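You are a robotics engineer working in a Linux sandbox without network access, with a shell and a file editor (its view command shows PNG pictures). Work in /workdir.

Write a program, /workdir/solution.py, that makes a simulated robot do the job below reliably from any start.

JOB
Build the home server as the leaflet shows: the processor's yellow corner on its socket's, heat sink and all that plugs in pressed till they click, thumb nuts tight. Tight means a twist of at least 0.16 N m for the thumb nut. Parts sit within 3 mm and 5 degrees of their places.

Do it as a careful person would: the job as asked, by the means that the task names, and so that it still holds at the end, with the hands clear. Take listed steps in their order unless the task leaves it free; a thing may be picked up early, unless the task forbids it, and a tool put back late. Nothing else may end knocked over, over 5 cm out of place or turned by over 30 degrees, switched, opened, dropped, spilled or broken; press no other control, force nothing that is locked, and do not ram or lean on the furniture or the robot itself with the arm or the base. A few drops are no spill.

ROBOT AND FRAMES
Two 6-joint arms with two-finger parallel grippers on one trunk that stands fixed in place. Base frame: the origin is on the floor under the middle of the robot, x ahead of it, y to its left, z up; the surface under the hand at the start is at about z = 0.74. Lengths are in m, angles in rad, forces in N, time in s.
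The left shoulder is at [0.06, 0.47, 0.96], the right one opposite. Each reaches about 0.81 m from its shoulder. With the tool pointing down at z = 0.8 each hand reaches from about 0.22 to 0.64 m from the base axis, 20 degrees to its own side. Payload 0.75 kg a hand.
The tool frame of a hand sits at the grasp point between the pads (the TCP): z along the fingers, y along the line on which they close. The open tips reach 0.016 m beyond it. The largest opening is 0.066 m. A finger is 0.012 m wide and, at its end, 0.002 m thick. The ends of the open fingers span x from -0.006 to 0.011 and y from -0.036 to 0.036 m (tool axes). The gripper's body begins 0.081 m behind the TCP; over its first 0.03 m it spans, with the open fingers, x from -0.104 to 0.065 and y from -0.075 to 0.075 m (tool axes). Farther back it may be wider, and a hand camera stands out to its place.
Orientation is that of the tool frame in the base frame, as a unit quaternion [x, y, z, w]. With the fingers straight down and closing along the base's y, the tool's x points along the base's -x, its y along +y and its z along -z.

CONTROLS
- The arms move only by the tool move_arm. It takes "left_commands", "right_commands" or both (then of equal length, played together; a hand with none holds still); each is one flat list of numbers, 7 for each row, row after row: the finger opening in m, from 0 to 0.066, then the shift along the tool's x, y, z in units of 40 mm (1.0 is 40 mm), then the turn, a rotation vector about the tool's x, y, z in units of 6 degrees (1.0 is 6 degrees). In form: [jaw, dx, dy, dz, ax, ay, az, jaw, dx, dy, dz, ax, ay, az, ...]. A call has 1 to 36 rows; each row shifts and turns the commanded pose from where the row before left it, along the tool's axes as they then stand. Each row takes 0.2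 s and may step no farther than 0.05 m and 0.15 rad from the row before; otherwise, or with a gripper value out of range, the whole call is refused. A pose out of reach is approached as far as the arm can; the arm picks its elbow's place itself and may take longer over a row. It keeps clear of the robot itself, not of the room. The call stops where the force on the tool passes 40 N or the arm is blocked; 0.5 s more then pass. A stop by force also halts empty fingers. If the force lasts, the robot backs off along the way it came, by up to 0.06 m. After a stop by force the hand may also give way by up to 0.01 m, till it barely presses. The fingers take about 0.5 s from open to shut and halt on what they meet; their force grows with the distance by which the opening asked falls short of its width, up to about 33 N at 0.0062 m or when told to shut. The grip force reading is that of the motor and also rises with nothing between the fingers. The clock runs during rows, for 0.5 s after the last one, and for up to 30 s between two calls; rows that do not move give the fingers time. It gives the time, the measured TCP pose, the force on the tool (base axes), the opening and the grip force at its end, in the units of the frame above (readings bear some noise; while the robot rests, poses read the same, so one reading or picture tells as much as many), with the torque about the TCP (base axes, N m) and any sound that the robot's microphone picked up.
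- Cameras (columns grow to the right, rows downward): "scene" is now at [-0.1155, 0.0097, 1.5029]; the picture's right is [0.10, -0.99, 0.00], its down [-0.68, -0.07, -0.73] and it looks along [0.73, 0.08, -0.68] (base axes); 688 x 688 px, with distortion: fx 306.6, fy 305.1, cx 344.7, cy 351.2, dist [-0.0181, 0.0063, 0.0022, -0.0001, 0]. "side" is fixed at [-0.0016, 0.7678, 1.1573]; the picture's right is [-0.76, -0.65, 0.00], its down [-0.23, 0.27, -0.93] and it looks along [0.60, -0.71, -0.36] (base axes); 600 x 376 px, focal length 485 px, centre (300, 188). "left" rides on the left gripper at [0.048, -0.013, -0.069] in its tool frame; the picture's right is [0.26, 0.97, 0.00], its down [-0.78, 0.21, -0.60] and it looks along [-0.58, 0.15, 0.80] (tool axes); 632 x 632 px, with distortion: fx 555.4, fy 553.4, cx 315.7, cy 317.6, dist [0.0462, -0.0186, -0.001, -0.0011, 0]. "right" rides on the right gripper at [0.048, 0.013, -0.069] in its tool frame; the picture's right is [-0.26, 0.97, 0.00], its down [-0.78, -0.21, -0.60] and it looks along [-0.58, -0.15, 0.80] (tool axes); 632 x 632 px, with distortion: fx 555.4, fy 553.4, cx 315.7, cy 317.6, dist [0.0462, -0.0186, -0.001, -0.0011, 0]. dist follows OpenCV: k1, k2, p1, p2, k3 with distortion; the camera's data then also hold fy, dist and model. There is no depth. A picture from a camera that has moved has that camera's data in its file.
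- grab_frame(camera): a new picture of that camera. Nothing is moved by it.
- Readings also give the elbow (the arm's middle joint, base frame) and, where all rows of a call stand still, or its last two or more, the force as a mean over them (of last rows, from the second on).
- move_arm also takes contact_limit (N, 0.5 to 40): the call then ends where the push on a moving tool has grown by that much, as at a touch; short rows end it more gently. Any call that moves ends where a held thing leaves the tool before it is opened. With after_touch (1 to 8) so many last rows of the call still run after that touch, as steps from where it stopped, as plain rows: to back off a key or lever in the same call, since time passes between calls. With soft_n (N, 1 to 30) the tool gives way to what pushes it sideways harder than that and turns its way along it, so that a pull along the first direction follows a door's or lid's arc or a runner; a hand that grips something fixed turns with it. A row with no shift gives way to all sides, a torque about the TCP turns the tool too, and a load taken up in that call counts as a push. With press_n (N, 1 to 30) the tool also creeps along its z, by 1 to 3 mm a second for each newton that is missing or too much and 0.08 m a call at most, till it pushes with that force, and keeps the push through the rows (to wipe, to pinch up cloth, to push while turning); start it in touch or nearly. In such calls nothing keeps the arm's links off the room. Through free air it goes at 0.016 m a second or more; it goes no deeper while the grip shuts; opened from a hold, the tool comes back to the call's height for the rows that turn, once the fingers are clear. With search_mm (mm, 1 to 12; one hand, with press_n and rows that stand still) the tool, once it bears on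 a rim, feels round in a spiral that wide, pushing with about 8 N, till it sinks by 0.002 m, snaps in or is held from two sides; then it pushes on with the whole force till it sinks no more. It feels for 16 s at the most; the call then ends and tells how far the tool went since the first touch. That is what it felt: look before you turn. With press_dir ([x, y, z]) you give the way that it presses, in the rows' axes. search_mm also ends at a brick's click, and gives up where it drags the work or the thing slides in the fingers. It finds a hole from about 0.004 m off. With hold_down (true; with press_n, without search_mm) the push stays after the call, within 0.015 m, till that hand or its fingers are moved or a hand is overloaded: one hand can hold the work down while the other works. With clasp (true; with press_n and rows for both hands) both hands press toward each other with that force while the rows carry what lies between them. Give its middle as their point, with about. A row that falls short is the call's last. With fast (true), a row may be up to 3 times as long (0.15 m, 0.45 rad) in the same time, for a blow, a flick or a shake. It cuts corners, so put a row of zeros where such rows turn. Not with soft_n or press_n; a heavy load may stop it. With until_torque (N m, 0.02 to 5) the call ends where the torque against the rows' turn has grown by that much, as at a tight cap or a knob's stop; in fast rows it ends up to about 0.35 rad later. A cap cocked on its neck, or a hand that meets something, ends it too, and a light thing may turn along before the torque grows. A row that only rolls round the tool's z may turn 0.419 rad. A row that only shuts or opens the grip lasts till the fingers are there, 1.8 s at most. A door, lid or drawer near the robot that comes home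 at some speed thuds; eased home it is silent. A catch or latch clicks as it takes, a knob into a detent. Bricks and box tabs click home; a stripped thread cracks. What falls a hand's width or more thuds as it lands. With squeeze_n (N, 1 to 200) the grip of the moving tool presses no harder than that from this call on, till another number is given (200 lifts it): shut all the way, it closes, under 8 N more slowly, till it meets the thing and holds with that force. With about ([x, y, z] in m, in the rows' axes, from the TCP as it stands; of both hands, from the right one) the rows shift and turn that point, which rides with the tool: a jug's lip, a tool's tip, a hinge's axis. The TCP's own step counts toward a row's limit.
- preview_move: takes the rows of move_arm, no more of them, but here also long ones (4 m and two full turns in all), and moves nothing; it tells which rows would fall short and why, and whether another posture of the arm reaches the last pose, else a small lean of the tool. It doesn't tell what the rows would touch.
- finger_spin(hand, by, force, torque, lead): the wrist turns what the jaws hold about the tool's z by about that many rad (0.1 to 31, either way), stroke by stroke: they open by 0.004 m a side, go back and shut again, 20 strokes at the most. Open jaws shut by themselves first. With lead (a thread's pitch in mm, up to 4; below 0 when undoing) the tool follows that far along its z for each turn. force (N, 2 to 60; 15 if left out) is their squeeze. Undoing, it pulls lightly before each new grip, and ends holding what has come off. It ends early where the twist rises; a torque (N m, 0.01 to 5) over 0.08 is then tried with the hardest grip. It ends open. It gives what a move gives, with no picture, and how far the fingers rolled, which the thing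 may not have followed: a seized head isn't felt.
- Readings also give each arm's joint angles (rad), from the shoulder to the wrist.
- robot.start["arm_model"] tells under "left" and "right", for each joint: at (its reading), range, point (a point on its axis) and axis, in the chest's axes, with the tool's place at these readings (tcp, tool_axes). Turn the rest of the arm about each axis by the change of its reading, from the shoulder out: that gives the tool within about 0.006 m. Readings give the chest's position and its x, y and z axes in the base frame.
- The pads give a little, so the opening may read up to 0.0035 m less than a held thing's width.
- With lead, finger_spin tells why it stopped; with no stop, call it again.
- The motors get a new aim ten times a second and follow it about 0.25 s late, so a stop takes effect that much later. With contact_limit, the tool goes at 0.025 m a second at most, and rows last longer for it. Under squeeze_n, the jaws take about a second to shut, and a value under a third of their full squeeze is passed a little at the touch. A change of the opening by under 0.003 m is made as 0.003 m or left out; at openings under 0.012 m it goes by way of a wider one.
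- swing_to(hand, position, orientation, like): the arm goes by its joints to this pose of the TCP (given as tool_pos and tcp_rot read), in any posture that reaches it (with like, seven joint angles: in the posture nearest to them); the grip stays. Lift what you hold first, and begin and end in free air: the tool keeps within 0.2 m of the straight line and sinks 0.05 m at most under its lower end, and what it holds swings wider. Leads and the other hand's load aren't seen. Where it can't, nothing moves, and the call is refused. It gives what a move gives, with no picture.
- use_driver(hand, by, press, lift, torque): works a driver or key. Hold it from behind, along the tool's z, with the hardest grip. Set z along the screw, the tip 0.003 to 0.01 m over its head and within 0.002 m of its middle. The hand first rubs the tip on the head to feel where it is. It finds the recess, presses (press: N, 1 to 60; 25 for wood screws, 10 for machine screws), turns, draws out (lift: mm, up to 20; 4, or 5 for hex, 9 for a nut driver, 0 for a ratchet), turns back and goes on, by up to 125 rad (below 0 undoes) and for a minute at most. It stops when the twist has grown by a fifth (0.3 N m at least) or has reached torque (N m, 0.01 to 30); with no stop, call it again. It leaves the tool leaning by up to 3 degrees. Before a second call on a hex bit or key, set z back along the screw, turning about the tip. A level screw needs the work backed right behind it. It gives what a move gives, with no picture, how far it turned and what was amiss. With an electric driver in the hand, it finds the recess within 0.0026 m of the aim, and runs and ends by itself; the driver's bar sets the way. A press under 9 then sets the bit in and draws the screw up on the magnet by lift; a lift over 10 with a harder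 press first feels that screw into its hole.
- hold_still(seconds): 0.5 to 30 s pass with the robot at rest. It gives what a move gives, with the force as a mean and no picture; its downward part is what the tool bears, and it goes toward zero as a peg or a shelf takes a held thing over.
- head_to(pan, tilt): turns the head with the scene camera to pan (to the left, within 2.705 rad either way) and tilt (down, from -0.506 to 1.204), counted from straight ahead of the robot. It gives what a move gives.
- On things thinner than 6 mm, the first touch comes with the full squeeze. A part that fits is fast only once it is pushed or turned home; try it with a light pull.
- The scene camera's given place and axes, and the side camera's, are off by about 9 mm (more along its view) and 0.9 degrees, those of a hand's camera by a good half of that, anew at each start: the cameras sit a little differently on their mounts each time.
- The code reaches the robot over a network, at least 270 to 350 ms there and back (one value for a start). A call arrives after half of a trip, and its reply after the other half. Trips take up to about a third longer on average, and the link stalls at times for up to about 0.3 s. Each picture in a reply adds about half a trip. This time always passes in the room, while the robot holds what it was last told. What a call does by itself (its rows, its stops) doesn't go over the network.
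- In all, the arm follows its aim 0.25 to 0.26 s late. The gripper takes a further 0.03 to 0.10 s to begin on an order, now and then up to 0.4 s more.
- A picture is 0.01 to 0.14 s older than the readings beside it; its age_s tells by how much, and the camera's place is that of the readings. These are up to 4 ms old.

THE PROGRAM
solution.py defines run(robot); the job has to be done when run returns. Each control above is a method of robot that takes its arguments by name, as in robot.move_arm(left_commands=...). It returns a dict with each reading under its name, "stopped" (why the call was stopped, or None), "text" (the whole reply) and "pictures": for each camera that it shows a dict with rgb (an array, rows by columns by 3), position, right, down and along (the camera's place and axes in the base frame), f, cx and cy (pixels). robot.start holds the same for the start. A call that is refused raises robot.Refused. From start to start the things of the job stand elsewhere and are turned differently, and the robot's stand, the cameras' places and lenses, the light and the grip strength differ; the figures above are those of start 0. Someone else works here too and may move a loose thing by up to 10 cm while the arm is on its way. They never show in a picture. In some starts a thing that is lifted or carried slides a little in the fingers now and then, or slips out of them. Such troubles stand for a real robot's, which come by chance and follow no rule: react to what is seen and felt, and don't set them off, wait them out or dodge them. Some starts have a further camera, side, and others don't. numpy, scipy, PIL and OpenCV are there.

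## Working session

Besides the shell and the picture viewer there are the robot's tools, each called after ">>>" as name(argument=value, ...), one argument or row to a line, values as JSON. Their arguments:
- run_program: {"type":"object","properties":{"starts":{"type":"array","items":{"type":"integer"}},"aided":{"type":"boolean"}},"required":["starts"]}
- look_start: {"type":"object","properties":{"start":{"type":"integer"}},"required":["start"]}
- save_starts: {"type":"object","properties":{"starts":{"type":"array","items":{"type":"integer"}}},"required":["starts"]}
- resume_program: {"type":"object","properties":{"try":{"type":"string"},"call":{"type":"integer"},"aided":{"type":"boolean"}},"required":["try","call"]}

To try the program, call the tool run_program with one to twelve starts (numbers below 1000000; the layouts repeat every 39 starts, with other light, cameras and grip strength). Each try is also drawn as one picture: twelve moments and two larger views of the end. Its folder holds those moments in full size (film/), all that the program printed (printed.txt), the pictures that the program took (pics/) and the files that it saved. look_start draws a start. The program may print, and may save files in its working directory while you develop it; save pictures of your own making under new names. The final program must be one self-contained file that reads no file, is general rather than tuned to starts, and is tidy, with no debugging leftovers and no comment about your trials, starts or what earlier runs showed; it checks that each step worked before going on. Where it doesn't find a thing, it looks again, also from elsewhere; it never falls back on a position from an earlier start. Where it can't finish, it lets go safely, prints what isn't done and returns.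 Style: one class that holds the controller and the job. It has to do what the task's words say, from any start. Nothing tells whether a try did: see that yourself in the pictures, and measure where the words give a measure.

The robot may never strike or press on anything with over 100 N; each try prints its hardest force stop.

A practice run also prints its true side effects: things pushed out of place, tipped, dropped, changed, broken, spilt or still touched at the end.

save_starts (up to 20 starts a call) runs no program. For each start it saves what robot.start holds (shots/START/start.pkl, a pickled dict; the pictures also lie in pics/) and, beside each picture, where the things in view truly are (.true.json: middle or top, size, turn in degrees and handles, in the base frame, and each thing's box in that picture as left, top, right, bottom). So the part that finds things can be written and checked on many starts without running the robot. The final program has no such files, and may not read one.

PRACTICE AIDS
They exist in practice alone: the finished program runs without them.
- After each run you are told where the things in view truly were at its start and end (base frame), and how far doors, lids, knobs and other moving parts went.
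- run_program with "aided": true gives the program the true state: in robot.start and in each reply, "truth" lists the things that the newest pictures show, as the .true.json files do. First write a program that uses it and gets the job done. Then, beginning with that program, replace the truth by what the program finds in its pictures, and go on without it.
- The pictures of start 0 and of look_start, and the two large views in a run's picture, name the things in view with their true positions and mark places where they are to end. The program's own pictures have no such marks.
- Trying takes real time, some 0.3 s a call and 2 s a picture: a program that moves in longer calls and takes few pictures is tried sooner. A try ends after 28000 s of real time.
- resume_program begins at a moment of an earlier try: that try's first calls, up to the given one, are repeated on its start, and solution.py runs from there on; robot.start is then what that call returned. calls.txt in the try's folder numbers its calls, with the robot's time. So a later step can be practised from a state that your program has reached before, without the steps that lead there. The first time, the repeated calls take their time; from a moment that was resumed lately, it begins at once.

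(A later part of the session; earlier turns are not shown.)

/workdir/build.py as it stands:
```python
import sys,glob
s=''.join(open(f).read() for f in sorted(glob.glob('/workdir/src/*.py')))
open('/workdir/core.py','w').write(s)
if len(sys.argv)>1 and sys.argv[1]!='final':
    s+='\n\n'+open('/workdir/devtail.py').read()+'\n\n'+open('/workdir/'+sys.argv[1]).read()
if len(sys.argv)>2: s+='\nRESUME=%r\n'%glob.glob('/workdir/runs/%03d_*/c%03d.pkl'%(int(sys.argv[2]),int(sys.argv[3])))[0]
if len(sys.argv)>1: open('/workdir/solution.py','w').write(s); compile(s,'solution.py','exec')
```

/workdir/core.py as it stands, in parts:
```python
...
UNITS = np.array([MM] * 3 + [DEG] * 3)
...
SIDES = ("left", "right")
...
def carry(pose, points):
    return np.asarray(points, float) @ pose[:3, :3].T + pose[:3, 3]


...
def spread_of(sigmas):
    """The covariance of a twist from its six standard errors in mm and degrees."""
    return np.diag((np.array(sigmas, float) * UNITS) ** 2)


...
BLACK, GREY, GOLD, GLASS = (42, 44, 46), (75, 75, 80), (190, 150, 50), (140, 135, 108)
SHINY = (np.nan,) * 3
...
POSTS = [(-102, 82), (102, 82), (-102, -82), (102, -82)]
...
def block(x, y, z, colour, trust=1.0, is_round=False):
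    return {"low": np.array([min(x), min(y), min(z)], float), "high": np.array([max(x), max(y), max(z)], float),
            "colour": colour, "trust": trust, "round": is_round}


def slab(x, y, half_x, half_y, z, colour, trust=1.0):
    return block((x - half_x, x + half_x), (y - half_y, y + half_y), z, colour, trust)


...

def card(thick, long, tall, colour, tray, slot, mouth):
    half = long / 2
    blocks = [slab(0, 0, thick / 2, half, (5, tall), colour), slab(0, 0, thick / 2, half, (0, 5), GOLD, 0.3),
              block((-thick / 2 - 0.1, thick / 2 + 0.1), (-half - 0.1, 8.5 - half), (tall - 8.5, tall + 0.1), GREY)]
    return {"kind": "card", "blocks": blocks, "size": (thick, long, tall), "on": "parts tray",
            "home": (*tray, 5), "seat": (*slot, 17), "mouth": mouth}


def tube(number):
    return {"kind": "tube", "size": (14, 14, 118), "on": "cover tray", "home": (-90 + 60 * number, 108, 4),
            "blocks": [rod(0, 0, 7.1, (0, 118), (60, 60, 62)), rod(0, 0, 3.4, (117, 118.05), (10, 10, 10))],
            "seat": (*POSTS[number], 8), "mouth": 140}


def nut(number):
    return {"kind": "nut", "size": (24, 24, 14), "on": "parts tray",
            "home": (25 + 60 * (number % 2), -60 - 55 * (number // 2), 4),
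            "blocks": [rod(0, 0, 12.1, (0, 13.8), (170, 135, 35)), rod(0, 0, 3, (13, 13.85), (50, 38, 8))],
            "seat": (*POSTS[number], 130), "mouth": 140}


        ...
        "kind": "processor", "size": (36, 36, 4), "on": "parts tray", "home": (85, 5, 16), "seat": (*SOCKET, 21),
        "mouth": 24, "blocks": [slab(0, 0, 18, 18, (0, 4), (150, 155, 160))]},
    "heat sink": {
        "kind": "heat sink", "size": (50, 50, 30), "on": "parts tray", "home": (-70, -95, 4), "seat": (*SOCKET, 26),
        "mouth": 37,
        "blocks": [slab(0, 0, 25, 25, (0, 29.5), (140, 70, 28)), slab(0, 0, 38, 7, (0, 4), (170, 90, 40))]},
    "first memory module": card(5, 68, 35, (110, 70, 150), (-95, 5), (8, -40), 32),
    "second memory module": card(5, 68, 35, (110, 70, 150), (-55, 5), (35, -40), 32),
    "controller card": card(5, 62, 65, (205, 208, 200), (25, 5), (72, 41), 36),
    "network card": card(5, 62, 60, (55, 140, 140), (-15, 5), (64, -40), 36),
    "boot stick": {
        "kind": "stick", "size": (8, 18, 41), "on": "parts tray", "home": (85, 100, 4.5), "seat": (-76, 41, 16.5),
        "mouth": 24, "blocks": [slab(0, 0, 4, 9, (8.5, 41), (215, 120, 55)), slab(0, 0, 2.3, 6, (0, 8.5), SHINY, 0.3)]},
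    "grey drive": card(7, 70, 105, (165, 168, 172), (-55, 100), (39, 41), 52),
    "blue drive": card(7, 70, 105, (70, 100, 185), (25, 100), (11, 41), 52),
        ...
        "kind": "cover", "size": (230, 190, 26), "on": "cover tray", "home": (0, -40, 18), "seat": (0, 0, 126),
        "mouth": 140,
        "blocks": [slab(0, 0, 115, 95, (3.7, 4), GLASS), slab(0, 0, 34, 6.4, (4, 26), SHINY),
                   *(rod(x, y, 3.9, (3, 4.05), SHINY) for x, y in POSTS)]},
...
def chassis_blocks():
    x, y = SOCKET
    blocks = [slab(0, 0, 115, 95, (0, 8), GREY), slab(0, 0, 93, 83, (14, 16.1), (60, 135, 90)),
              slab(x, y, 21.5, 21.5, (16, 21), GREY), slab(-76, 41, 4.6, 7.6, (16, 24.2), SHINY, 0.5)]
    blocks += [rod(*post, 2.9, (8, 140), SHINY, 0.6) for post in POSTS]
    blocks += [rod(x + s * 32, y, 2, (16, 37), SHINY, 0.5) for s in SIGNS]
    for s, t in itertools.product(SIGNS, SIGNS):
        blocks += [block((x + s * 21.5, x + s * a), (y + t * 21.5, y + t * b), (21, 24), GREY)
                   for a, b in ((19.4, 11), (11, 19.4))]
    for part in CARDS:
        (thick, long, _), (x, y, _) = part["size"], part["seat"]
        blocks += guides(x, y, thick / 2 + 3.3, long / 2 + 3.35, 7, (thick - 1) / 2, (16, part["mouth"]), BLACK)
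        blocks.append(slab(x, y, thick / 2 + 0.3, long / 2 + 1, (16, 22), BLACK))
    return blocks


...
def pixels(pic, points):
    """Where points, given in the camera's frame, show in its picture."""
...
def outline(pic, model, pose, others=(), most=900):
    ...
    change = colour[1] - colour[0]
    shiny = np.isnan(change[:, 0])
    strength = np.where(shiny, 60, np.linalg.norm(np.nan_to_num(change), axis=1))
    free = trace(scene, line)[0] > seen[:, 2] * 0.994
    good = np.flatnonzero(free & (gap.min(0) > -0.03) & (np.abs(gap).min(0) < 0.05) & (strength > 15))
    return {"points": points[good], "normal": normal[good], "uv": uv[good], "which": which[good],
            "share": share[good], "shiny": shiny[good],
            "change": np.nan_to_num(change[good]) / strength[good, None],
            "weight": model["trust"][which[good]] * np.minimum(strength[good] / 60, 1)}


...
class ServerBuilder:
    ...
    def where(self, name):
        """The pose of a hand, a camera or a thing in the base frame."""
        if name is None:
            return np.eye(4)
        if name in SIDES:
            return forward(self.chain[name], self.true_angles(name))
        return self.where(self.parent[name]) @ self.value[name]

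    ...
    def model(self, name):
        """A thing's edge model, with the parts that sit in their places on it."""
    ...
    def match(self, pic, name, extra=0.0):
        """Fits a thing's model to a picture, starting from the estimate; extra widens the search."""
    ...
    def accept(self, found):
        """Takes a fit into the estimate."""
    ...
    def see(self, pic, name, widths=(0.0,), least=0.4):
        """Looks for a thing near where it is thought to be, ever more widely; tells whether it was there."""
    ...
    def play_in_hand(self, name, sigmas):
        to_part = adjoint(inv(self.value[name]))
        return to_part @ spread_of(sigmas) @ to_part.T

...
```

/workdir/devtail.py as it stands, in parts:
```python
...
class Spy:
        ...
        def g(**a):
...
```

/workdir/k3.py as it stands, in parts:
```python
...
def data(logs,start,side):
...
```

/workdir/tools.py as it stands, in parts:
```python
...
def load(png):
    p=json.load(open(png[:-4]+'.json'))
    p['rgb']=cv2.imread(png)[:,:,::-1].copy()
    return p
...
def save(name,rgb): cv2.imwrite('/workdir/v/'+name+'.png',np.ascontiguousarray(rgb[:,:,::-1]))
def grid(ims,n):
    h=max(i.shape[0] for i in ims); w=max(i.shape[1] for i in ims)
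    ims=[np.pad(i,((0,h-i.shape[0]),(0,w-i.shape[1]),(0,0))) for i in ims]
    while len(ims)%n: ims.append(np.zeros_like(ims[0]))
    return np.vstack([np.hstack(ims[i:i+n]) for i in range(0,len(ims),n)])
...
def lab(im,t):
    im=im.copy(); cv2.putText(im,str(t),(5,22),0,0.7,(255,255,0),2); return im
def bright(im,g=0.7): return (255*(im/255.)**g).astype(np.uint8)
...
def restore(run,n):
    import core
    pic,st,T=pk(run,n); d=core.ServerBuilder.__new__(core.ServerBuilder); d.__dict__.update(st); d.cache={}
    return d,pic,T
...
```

View /workdir/v/a.png

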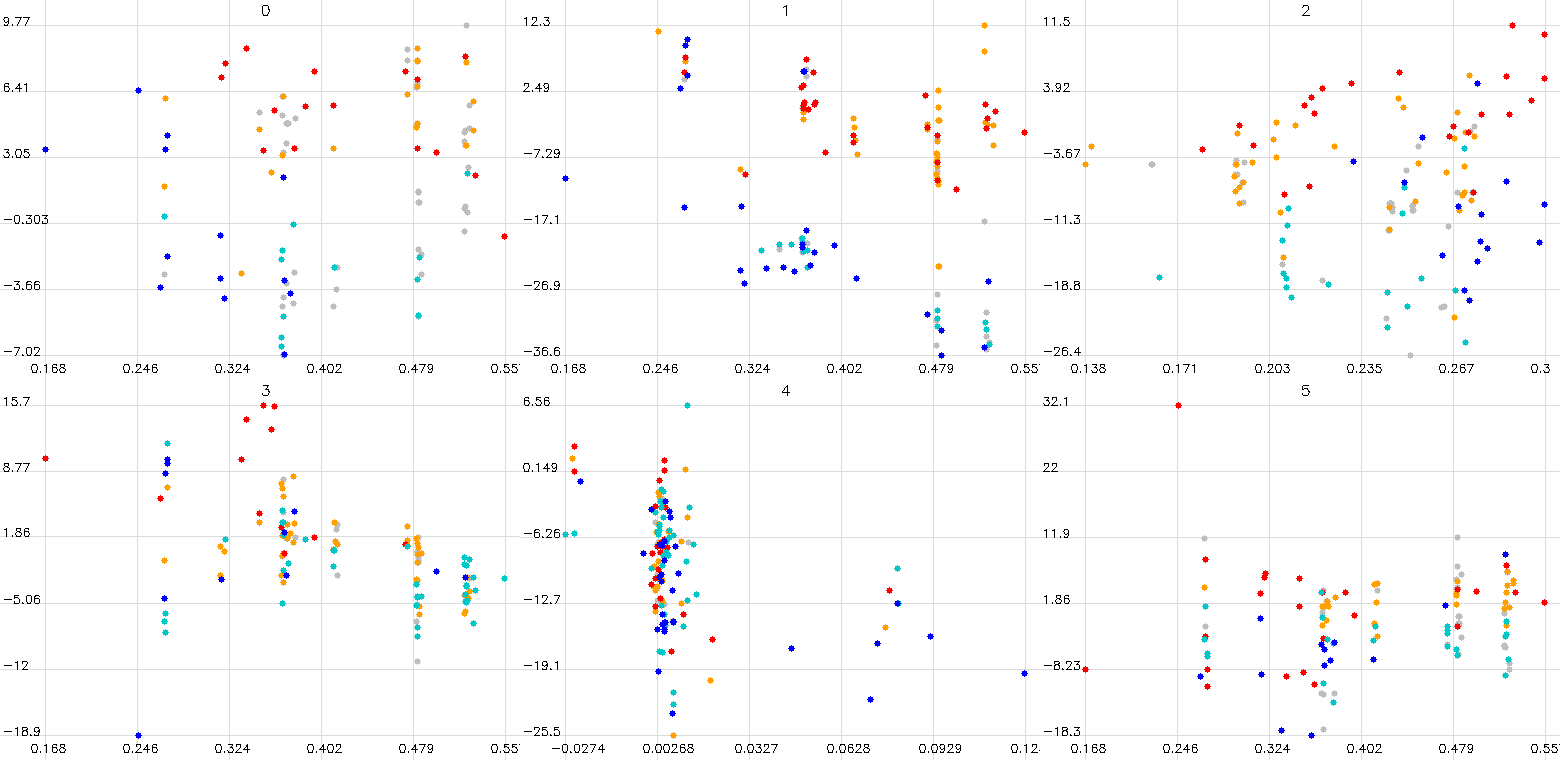

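```bash
cd /workdir && python3 - <<'EOF'
from k3 import *
a=pickle.load(open('runs/011_start7/log.pkl','rb'))
D=data(a[:134],7,'left')
np.set_printoptions(suppress=True,precision=1,linewidth=200,floatmode='fixed')
for p,r in zip(D[:-1],D[1:]):
    da=r[1:7]-p[1:7]+r[7:13]
    if 24<r[0]<50 or 62<r[0]<75 or 86<r[0]<114: print('%3d'%r[0],'daim',' '.join('%6.1f'%v for v in da*1000),' dq',' '.join('%5.0f'%v for v in r[7:13]*1000),' lag',' '.join('%5.1f'%v for v in r[1:7]*1000),r[17:])
EOF
```

```text
 26 daim    4.8   43.0   -0.3   -5.3  -40.1    0.1  dq     7    42     4    -7   -44     0  lag   3.5  -4.1  -0.1   0.5  -9.9  -6.7 [ 1.6 -0.1  4.0]
 27 daim   -8.1   21.5  -13.2    5.1  -20.9   -0.1  dq     0    19     2     5   -28    -3  lag  -4.6  -1.6 -15.3   0.6  -2.8  -3.8 [-3.5  0.7  3.4]
 28 daim   -0.0    1.7    0.0   -7.2    3.0   11.5  dq    -2     3    -2    -7     7     3  lag  -2.6  -3.0 -13.3   0.4  -6.8   4.7 [-6.9  3.1  3.0]
 29 daim   -0.0    0.0   -2.7    6.0   -0.0    0.0  dq     0     0     0     3    -5     6  lag  -2.6  -3.0 -16.0   3.4  -1.8  -1.3 [-2.5  0.3  1.6]
 30 daim    0.0    0.0   -5.1   -0.0   10.0  -11.4  dq     0     2    -4     2    14   -11  lag  -2.6  -4.9 -17.1   1.4  -5.8  -1.7 [-9.5  3.9  1.6]
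 31 daim   -0.0    0.0   -2.5   -3.5   -2.4   10.5  dq     0     2    -8     0     2     4  lag  -2.6  -6.9 -11.5  -2.2 -10.2   4.8 [-8.8  4.6  2.1]
 32 daim   -0.0    0.0   -0.0    5.3    7.2   -0.0  dq     0     0     0     0     8     1  lag  -2.6  -6.9 -11.5   3.1 -11.0   3.8 [-7.9  5.0  3.1]
 33 daim    0.0    0.0    0.0    0.0    0.0    0.0  dq     0     0    -2     2    -5     7  lag  -2.6  -6.9  -9.5   1.1  -6.0  -3.2 [-3.7  2.2  2.7]
 34 daim   -1.1  -76.3   -8.4    1.5   65.7    7.1  dq     0   -58     0     0    63     2  lag  -3.7 -25.3 -17.9   2.7  -3.3   1.9 [ 0.8 -1.7 -7.5]
 35 daim  329.7  203.2 -325.7   -2.4  137.9  531.1  dq   319   182  -337     3   138   529  lag   7.0  -4.1  -6.6  -2.8  -3.4   3.9 [ 2.1 -1.5  3.5]
 37 daim    8.6   24.0   -0.9  -15.6  -12.9   17.2  dq     7    28     2   -14    -7    16  lag   8.6  -8.1  -9.5  -4.4  -9.3   5.1 [-3.9  5.2  3.6]
 38 daim    0.1  -19.5    0.4    7.6   -8.3    0.0  dq     2     0     0     4   -16     1  lag   6.6 -27.6  -9.1  -0.8  -1.6   4.1 [ 7.3 -6.4 -3.4]
 39 daim    0.0   -5.7    0.0    0.0    6.6   -0.0  dq     0    -2     0     0     7     0  lag   6.6 -31.3  -9.1  -0.8  -2.0   4.1 [ 6.2 -6.8 -6.5]
 40 daim    0.0   -3.2    0.0   -4.4   -1.1   -0.0  dq     0    -2     0     0     2     0  lag   6.6 -32.5  -9.0  -5.2  -5.1   4.1 [ 7.2 -6.6 -5.7]
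 42 daim    0.2    0.5   -0.4   -2.4   -3.0   -0.0  dq     0    -2     0     0     3     0  lag   6.9 -30.0  -9.5  -7.6 -11.0   4.1 [ 1.9 -1.8 -4.7]
 43 daim   -0.1   20.6   -0.5   -1.9   -9.6    0.0  dq     0     0     0    -5   -14     0  lag   6.8  -9.4 -10.0  -4.4  -6.7   4.1 [-0.1  0.8  1.7]
 44 daim   -0.0    4.7   -0.1    6.7    5.0    0.0  dq     0     4     2     5     7     0  lag   6.8  -8.7 -12.1  -2.7  -8.6   4.1 [-5.2  5.6  2.8]
 45 daim   -0.0    1.7   -0.0   -6.9   -3.7    0.0  dq     2     0     0    -2    -8     0  lag   4.7  -7.0 -12.1  -7.6  -4.3   4.2 [-1.4  0.7  2.2]
 46 daim   -0.0    2.3   -0.0   -3.0    2.7    3.2  dq     0     0     0    -2     1     0  lag   4.7  -4.7 -12.1  -8.6  -2.6   7.4 [-3.3  4.4  2.6]
 47 daim   -0.0    1.7   -0.0   -2.6    0.0    4.5  dq     0     2     0     0     0     0  lag   4.7  -5.0 -12.1 -11.2  -2.6  11.9 [-2.3  3.2  2.9]
 48 daim  -11.8   11.2  -17.2   14.0    2.3  -13.1  dq    -2     8    -6     2     2     0  lag  -5.0  -1.9 -23.3   0.8  -2.3  -1.2 [-9.6 10.5  2.5]
 49 daim   -0.0    3.9    1.1   -0.0   -4.8    0.0  dq     0     2     0     0     0     0  lag  -5.1   0.1 -22.2   0.8  -7.0  -1.2 [-11.7  10.8   6.5]
 64 daim    6.4    7.4   -0.1    1.3   -6.2    0.1  dq     2     7     1     1   -10     0  lag   8.0 -10.4  -2.5   0.3  -5.6  -1.7 [ 1.7 -1.7  1.7]
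 65 daim    3.9   -0.0    0.1   -0.0   -1.2    0.0  dq     4     0     2     0     0     0  lag   7.9 -10.4  -4.4   0.3  -6.8  -1.7 [ 2.0 -1.4  1.4]
 67 daim   -0.3    5.6   -0.4    1.1   -5.1  -10.5  dq     1     2     4     4    -9    -7  lag   6.6  -6.8  -8.8  -2.6  -2.8  -5.2 [ 1.4 -0.9  1.4]
 68 daim   -0.0    1.9   -0.0   -7.7   -4.4   11.9  dq     0     3     1    -5    -2     5  lag   6.6  -7.9  -9.8  -5.3  -5.2   1.7 [ 0.9 -0.2 -0.2]
 69 daim   -0.0   -0.0    0.0    0.0   -4.7    3.3  dq     2     2     0     0     0     2  lag   4.6  -9.9  -9.8  -5.3  -9.9   3.0 [-4.0  6.9  0.0]
 70 daim   -0.0   -0.0   -0.0   -1.7   -6.1    2.5  dq     0     0     0     0    -7     0  lag   4.6  -9.9  -9.8  -7.0  -9.0   5.5 [0.5 0.3 0.6]
 71 daim    0.1  -21.6    0.4   -2.1    6.2    2.8  dq     0     0     0    -6     4     5  lag   4.7 -31.5  -9.4  -3.2  -6.9   3.3 [ 4.3 -4.6 -6.4]
 72 daim    0.0   -3.7    0.1    6.9   -0.1   -0.0  dq     0     0     0     2    -4     0  lag   4.7 -35.2  -9.3   1.7  -2.9   3.3 [  9.7 -10.7  -7.7]
 73 daim   -9.9   32.9  -18.1    6.5   -3.5  -13.3  dq    -2     5    -1     7    -3    -4  lag  -3.2  -7.3 -26.4   1.2  -3.4  -6.1 [-9.9 10.7  0.5]
 74 daim    0.5    7.4    1.6    0.7   -9.0    0.1  dq    -1    11    -4     0     0     0  lag  -1.7 -10.9 -20.9   1.8 -12.4  -6.0 [-8.8  9.7  1.0]
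 87 daim    1.2   48.9    9.9  -11.7  -42.8   -9.6  dq     0    51    11    -9   -38    -1  lag   3.3   3.3   0.3   3.3 -19.3 -12.1 [ 1.7 -0.1  4.3]
 88 daim    0.0    0.0    0.0    0.1  -10.2   -0.1  dq     0     4     2    -1   -12     0  lag   3.3  -0.7  -1.7   4.5 -17.5 -12.2 [0.8 0.2 4.7]
 89 daim   11.8   52.6    3.7   -8.1  -55.9   17.0  dq     9    52     3    -2   -58     1  lag   6.1  -0.2  -1.0  -1.6 -15.4   3.8 [1.5 0.4 4.1]
 90 daim    0.0   -0.0   -0.0  -20.5    4.9   24.5  dq     0     0     5   -17     0    25  lag   6.1  -0.2  -6.0  -5.1 -10.5   3.4 [4.1 1.1 2.0]
 91 daim    0.0  -21.8    0.3   -2.5   -7.8   -0.1  dq     1    -2     0   -11   -12     2  lag   5.1 -19.9  -5.6   3.4  -6.3   1.3 [ 9.3  0.9 -6.9]
 92 daim   -0.0   -1.5    0.0   10.5    7.8    0.1  dq     0     0     0     7    12     1  lag   5.1 -21.4  -5.6   6.9 -10.5   0.4 [ 5.4  1.1 -6.5]
 93 daim   -0.0    0.0    0.0    0.0   -7.4   -0.0  dq     0    -2     0     5    -3     0  lag   5.1 -19.4  -5.6   2.0 -14.9   0.4 [ 3.6  0.9 -5.0]
 94 daim    0.0    0.0   -0.0   -9.3   -4.3    0.1  dq     2     0     0   -12   -13     2  lag   3.1 -19.4  -5.6   4.7  -6.1  -1.6 [ 7.6  0.5 -5.9]
 95 daim  -14.3    0.1   -0.0   21.2    9.6  -26.0  dq    -5     0     2    23    11   -23  lag  -6.2 -19.4  -7.7   2.8  -7.5  -4.6 [ 6.9 -1.4 -5.7]
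 96 daim    0.0    0.0    0.0    0.0    0.0    0.0  dq    -4     0     0     5     5    -8  lag  -2.2 -19.4  -7.7  -2.2 -12.5   3.4 [ 4.3 -0.7 -0.1]
 97 daim   -3.4  -69.4  -21.9    5.0   84.4   -7.8  dq    -1   -68   -12     3    79    -4  lag  -4.5 -20.8 -17.6  -0.1  -7.2  -0.3 [-0.7 -0.8 -7.1]
 98 daim  843.7  455.3 -837.7  -18.6  416.3 1075.8  dq   837   435  -845   -15   408  1072  lag   2.1  -0.5 -10.3  -3.7   1.1   3.4 [ 1.5 -1.4  4.1]
 99 daim    0.0    0.0    0.0    0.0    0.0    0.0  dq     0     0     0     0     0     0  lag   2.1  -0.5 -10.3  -3.7   1.1   3.4 [ 2.0 -0.9  3.0]
101 daim    7.7   -0.1   23.5   -8.5  -38.5    8.5  dq     4     2    21    -5   -33     7  lag   5.9  -2.6  -7.8  -7.2  -4.3   4.9 [ 2.3 -2.0  3.3]
102 daim    3.6    0.0    0.0   -4.2   -3.3    2.4  dq     5     3     0    -9    -2     2  lag   4.4  -5.6  -7.8  -2.4  -5.6   5.3 [0.8 0.7 2.4]
103 daim    0.1  -36.5   27.9   -0.1  -32.2    4.0  dq     0    -7    21     0   -28     8  lag   4.5 -35.1  -0.9  -2.5  -9.8   1.2 [ 11.8 -12.3  -3.8]
104 daim    0.0   -6.9    0.1    0.0    5.2   -9.6  dq     0    -7     0    -2     2     0  lag   4.5 -35.0  -0.8  -0.5  -6.7  -8.3 [ 10.3 -12.0  -4.7]
106 daim    1.2    0.2    9.4   -1.3  -15.2   -0.0  dq     0     0     3     2    -7    -1  lag   5.7 -34.9   5.7  -3.8 -14.9  -7.3 [ 10.8 -12.6  -3.7]
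107 daim   -0.0    0.1    7.5   -1.5   -9.8   -2.6  dq     2    -2    14    -2   -16    -7  lag   3.6 -32.8  -0.8  -3.3  -8.7  -2.9 [ 11.2 -13.0  -4.5]
108 daim    0.0   -2.1    0.0   -1.1   -0.0   13.4  dq     0    -1     4     0     4     7  lag   3.6 -33.9  -4.8  -4.4 -12.7   3.5 [ 2.4 -2.2 -3.7]
109 daim    0.0   -2.0    0.1   -1.8   -6.7    0.0  dq     0     0    -2    -5    -7     5  lag   3.6 -35.9  -2.7  -1.1 -12.4  -1.5 [ 8.4 -8.4 -5.2]
110 daim   -0.0    0.0   -0.0    4.2    4.0  -12.7  dq     0    -4     5     9    -5    -5  lag   3.6 -31.9  -7.7  -5.9  -3.4  -9.3 [ 11.6 -13.7  -4.1]
111 daim    0.0   -0.0   -0.0   -5.2    2.1   -0.0  dq     0     0     0    -7     3    -6  lag   3.6 -31.9  -7.7  -4.2  -4.3  -3.3 [ 8.4 -9.4 -4.2]
112 daim    0.7   33.8    1.6   -2.7  -18.7   16.2  dq     0     4     2    -2   -16    11  lag   4.4  -2.1  -8.1  -4.9  -7.0   1.9 [ 1.7 -0.7  3.5]
113 daim   -0.1   13.5    3.3    0.6  -16.8    2.1  dq     0     3     5    -4   -12     3  lag   4.3   8.4  -9.8  -0.3 -11.8   1.0 [ 3.4 -3.6 12.4]
```

```bash
cd /workdir && python3 - <<'EOF'
s=open('src/30_models.py').read()
old=s[s.index("def card("):s.index("def tube(")]
new='''def card(thick, long, tall, tongue, colour, tray, slot, mouth):
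    half = long / 2
    blocks = [slab(0, 0, thick / 2, half, (5.8, tall), colour), block((-0.9, 0.9), tongue, (0, 5.8), GOLD, 0.4),
              block((-thick / 2 - 0.1, thick / 2 + 0.1), (-half - 0.1, 8.5 - half), (tall - 8.5, tall + 0.1), GREY)]
    return {"kind": "card", "blocks": blocks, "size": (thick, long, tall), "on": "parts tray",
            "home": (*tray, 5), "seat": (*slot, 16.5), "mouth": mouth, "entry": mouth - 21.5}


'''
s=s.replace(old,new)
s=s.replace("card(5, 68, 35, (","card(5, 68, 35, (-29, 29), (").replace("card(5, 62, 65, (","card(5, 62, 65, (-26, -4), (").replace("card(5, 62, 60, (","card(5, 62, 60, (-26, -4), (").replace("card(7, 70, 105, (","card(7, 70, 105, (-29, 4), (")
s=s.replace('''"seat": (*POSTS[number], 8), "mouth": 140}''','''"seat": (*POSTS[number], 8), "entry": 132}''')
s=s.replace('''"seat": (*POSTS[number], 130), "mouth": 140}''','''"seat": (*POSTS[number], 130), "entry": 10}''')
s=s.replace('''"mouth": 24, "blocks": [slab(0, 0, 18''','''"entry": 3, "blocks": [slab(0, 0, 18''').replace('"mouth": 37,','"entry": 11,')
s=s.replace('''"mouth": 24, "blocks": [slab(0, 0, 4, 9, (8.5, 41), (215, 120, 55)), slab(0, 0, 2.3, 6, (0, 8.5), SHINY, 0.3)]},''','''"entry": 7.5,
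        "blocks": [slab(0, 0, 3.9, 8.9, (8, 41), (215, 120, 55)), slab(0, 0, 1.5, 4.3, (0, 8), SHINY, 0.4)]},''')
s=s.replace('"mouth": 140,\n','"entry": 14,\n')
s=s.replace('7, (thick - 1) / 2, (16, part["mouth"])','7, 2, (16, part["mouth"])')
open('src/30_models.py','w').write(s)
s=open('src/40_vision.py').read()
s=s.replace('''"weight": model["trust"][which[good]] * np.minimum(strength[good] / 60, 1)}''','''"weight": model["trust"][which[good]] * np.minimum(strength[good] / 60, 1) * np.where(share[good, 2] == 1, 1, 0.5)}''')
open('src/40_vision.py','w').write(s)
EOF
python3 build.py; cat > g2.py <<'EOF'
from tools import *
from core import *
np.set_printoptions(suppress=True,precision=1,linewidth=200,floatmode='fixed')
ims=[]
for run,n,name in ((11,20,'first memory module'),(11,21,'first memory module'),(11,22,'first memory module'),(11,25,'second memory module'),(12,26,'first memory module'),(12,29,'network card'),(12,30,'network card'),(12,31,'network card'),(12,34,'boot stick'),(12,35,'boot stick'),(12,36,'boot stick'),(12,39,'red drive'),(12,40,'red drive'),(12,41,'red drive')):
    d,p,T=restore(run,n)
    held=d.parent[name] in SIDES
    if held and n in(21,): d.see(p,'chassis')
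    if not held: g=d.match(p,'parts tray'); d.accept(g)
    f=d.match(p,name,d.play_in_hand(name,(2,.05,2,.05,2,.05)) if held else 0.)
    print(run,n,name,held,'%.2f %d'%(f['share'],f['count']),f['move']/UNITS,'' if held else '%.2f'%g['share'])
    im=bright(p['rgb'],0.6)
    for (u,v),h in zip(pixels(p,carry(f['pose'],f['edges']['points'])),f['hit']): cv2.circle(im,(int(u*16),int(v*16)),12,(0,255,255) if h>0.4 else (255,0,0),-1,cv2.LINE_AA,4)
    if p['camera'][0]=='l': ims.append(lab(cv2.resize(im[0:400,220:480],None,fx=1.5,fy=1.5),n))
save('a',grid(ims,5))
EOF
python3 g2.py
```

```text
11 20 first memory module False 0.50 53 [ 0.2  0.2 -0.2 -0.1  0.3  0.4] 0.52
11 21 first memory module True 0.74 49 [ 0.1 -1.8  1.1 -2.2  0.1  0.0] 
11 22 first memory module True 0.60 40 [-0.2 -0.8 -1.0 -1.5  0.0  0.2] 
11 25 second memory module False 0.48 54 [ 0.1  0.1 -0.3 -0.1  0.4  0.4] 0.43
12 26 first memory module True 0.37 43 [-1.7  1.4 -1.9  1.3  0.2  0.5] 
12 29 network card False 0.78 99 [ 0.1 -0.0  0.0 -0.1 -0.1  0.0] 0.63
12 30 network card True 0.60 26 [-0.2 -0.8 -1.1 -0.0  0.3 -0.4] 
12 31 network card True 0.38 41 [-2.0  1.9 -0.7  0.7  0.3 -0.1] 
12 34 boot stick False 0.37 22 [ 0.4  0.3  0.2 -0.1 -0.3  0.4] 0.57
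12 35 boot stick True 0.81 29 [-2.5 -0.2 -1.9  0.2 -0.6  0.2] 
12 36 boot stick True 0.34 14 [-1.6  0.3  2.4  0.2  1.0  0.2] 
12 39 red drive False 0.62 58 [-0.3  0.1 -0.4 -0.1  0.1 -0.0] 0.70
12 40 red drive True 0.49 32 [-0.6 -5.1 -0.8 -2.5  0.2  0.4] 
12 41 red drive True 0.33 42 [ 0.1  3.4 -0.3  1.5  0.2 -0.2] 
```

View /workdir/v/a.png

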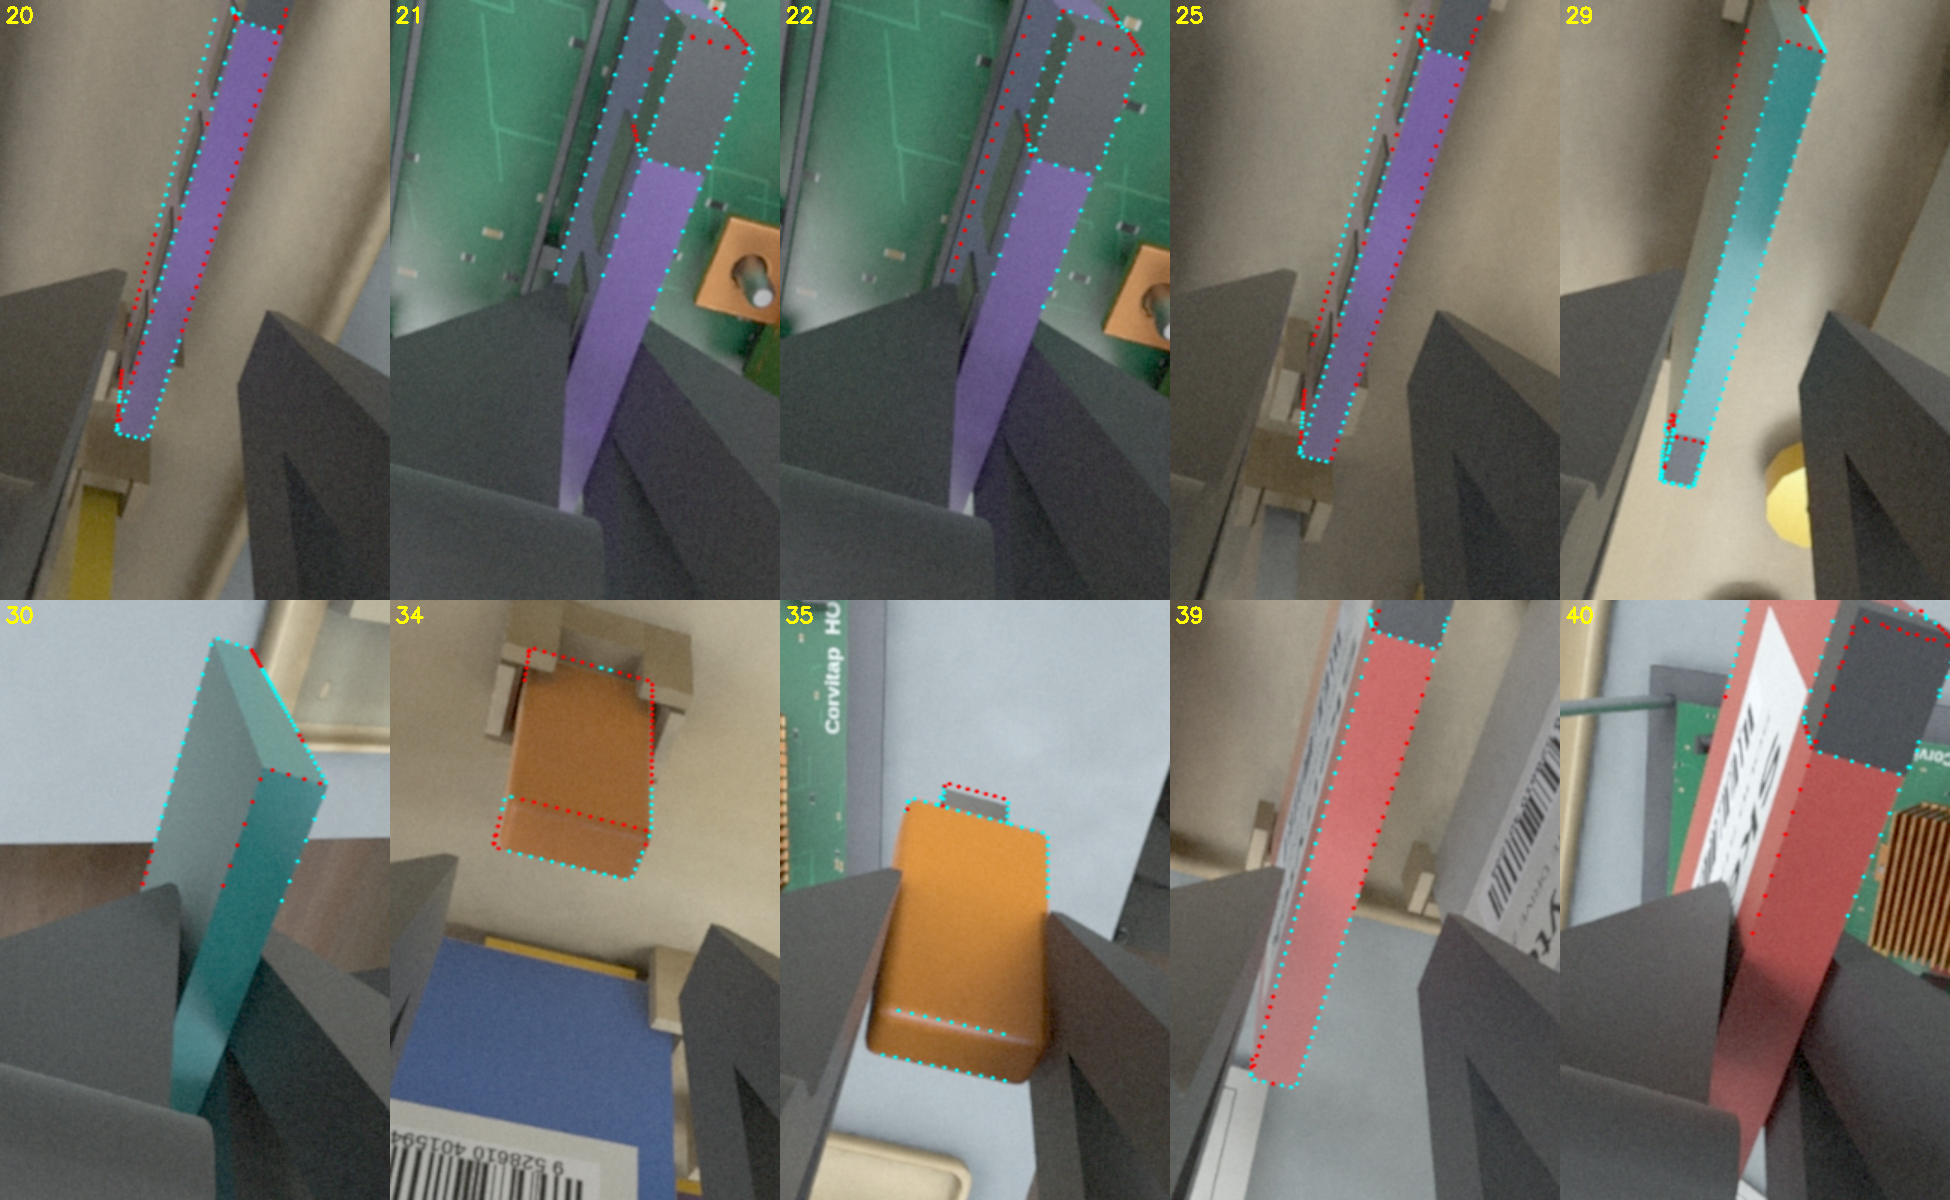

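```bash
cd /workdir && cat >> tools.py <<'EOF'
def overlay(p,f,g=0.6,k=1):
    import core
    im=cv2.resize(bright(p['rgb'],g),None,fx=k,fy=k,interpolation=cv2.INTER_CUBIC)
    if 'edges' in f:
        for (u,v),h in zip((core.pixels(p,core.carry(f['pose'],f['edges']['points']))+0.5)*k-0.5,f['hit']): cv2.circle(im,(int(u*16),int(v*16)),14,(0,255,255) if h>0.4 else (255,0,0),-1,cv2.LINE_AA,4)
    return im
def around(p,f,k=2,g=0.6,m=20,size=None):
    import core
    uv=core.pixels(p,core.carry(f['pose'],f['edges']['points'])); a=np.maximum(uv.min(0)-m,0).astype(int); b=(uv.max(0)+m).astype(int)
    if size: k=size/(b-a).max()
    return overlay(p,f,g,k)[int(a[1]*k):int(b[1]*k),int(a[0]*k):int(b[0]*k)]
EOF
cat > g2.py <<'EOF'
from tools import *
from core import *
np.set_printoptions(suppress=True,precision=1,linewidth=200,floatmode='fixed')
ims=[]
for run,n,name in ((12,26,'first memory module'),(12,31,'network card'),(12,36,'boot stick'),(12,41,'red drive'),(11,24,'first memory module'),(11,19,'heat sink')):
    d,p,T=restore(run,n)
    f=d.match(p,name,spread_of((2,2,2,1.5,1.5,1.5)))
    print(run,n,name,'%.2f %d'%(f['share'],f['count']),f['move']/UNITS)
    ims.append(lab(around(p,f,size=600),n))
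save('a',grid(ims,3))
EOF
python3 g2.py
```

```text
12 26 first memory module 0.41 46 [-2.8  1.1 -1.7  0.8  4.4 -2.9]
12 31 network card 0.42 46 [-3.0  1.8 -0.7  0.5  5.2  1.3]
12 36 boot stick 0.40 17 [-1.3  1.1  3.3  2.2 -3.1 -0.9]
12 41 red drive 0.34 43 [-0.9  3.8 -0.1  1.7  0.6  0.2]
11 24 first memory module 0.78 113 [ 0.0 -0.1 -1.8  0.2 -0.2  0.2]
11 19 heat sink 0.61 116 [ 3.6 -0.3  3.1  2.6 -0.6 -1.4]
```

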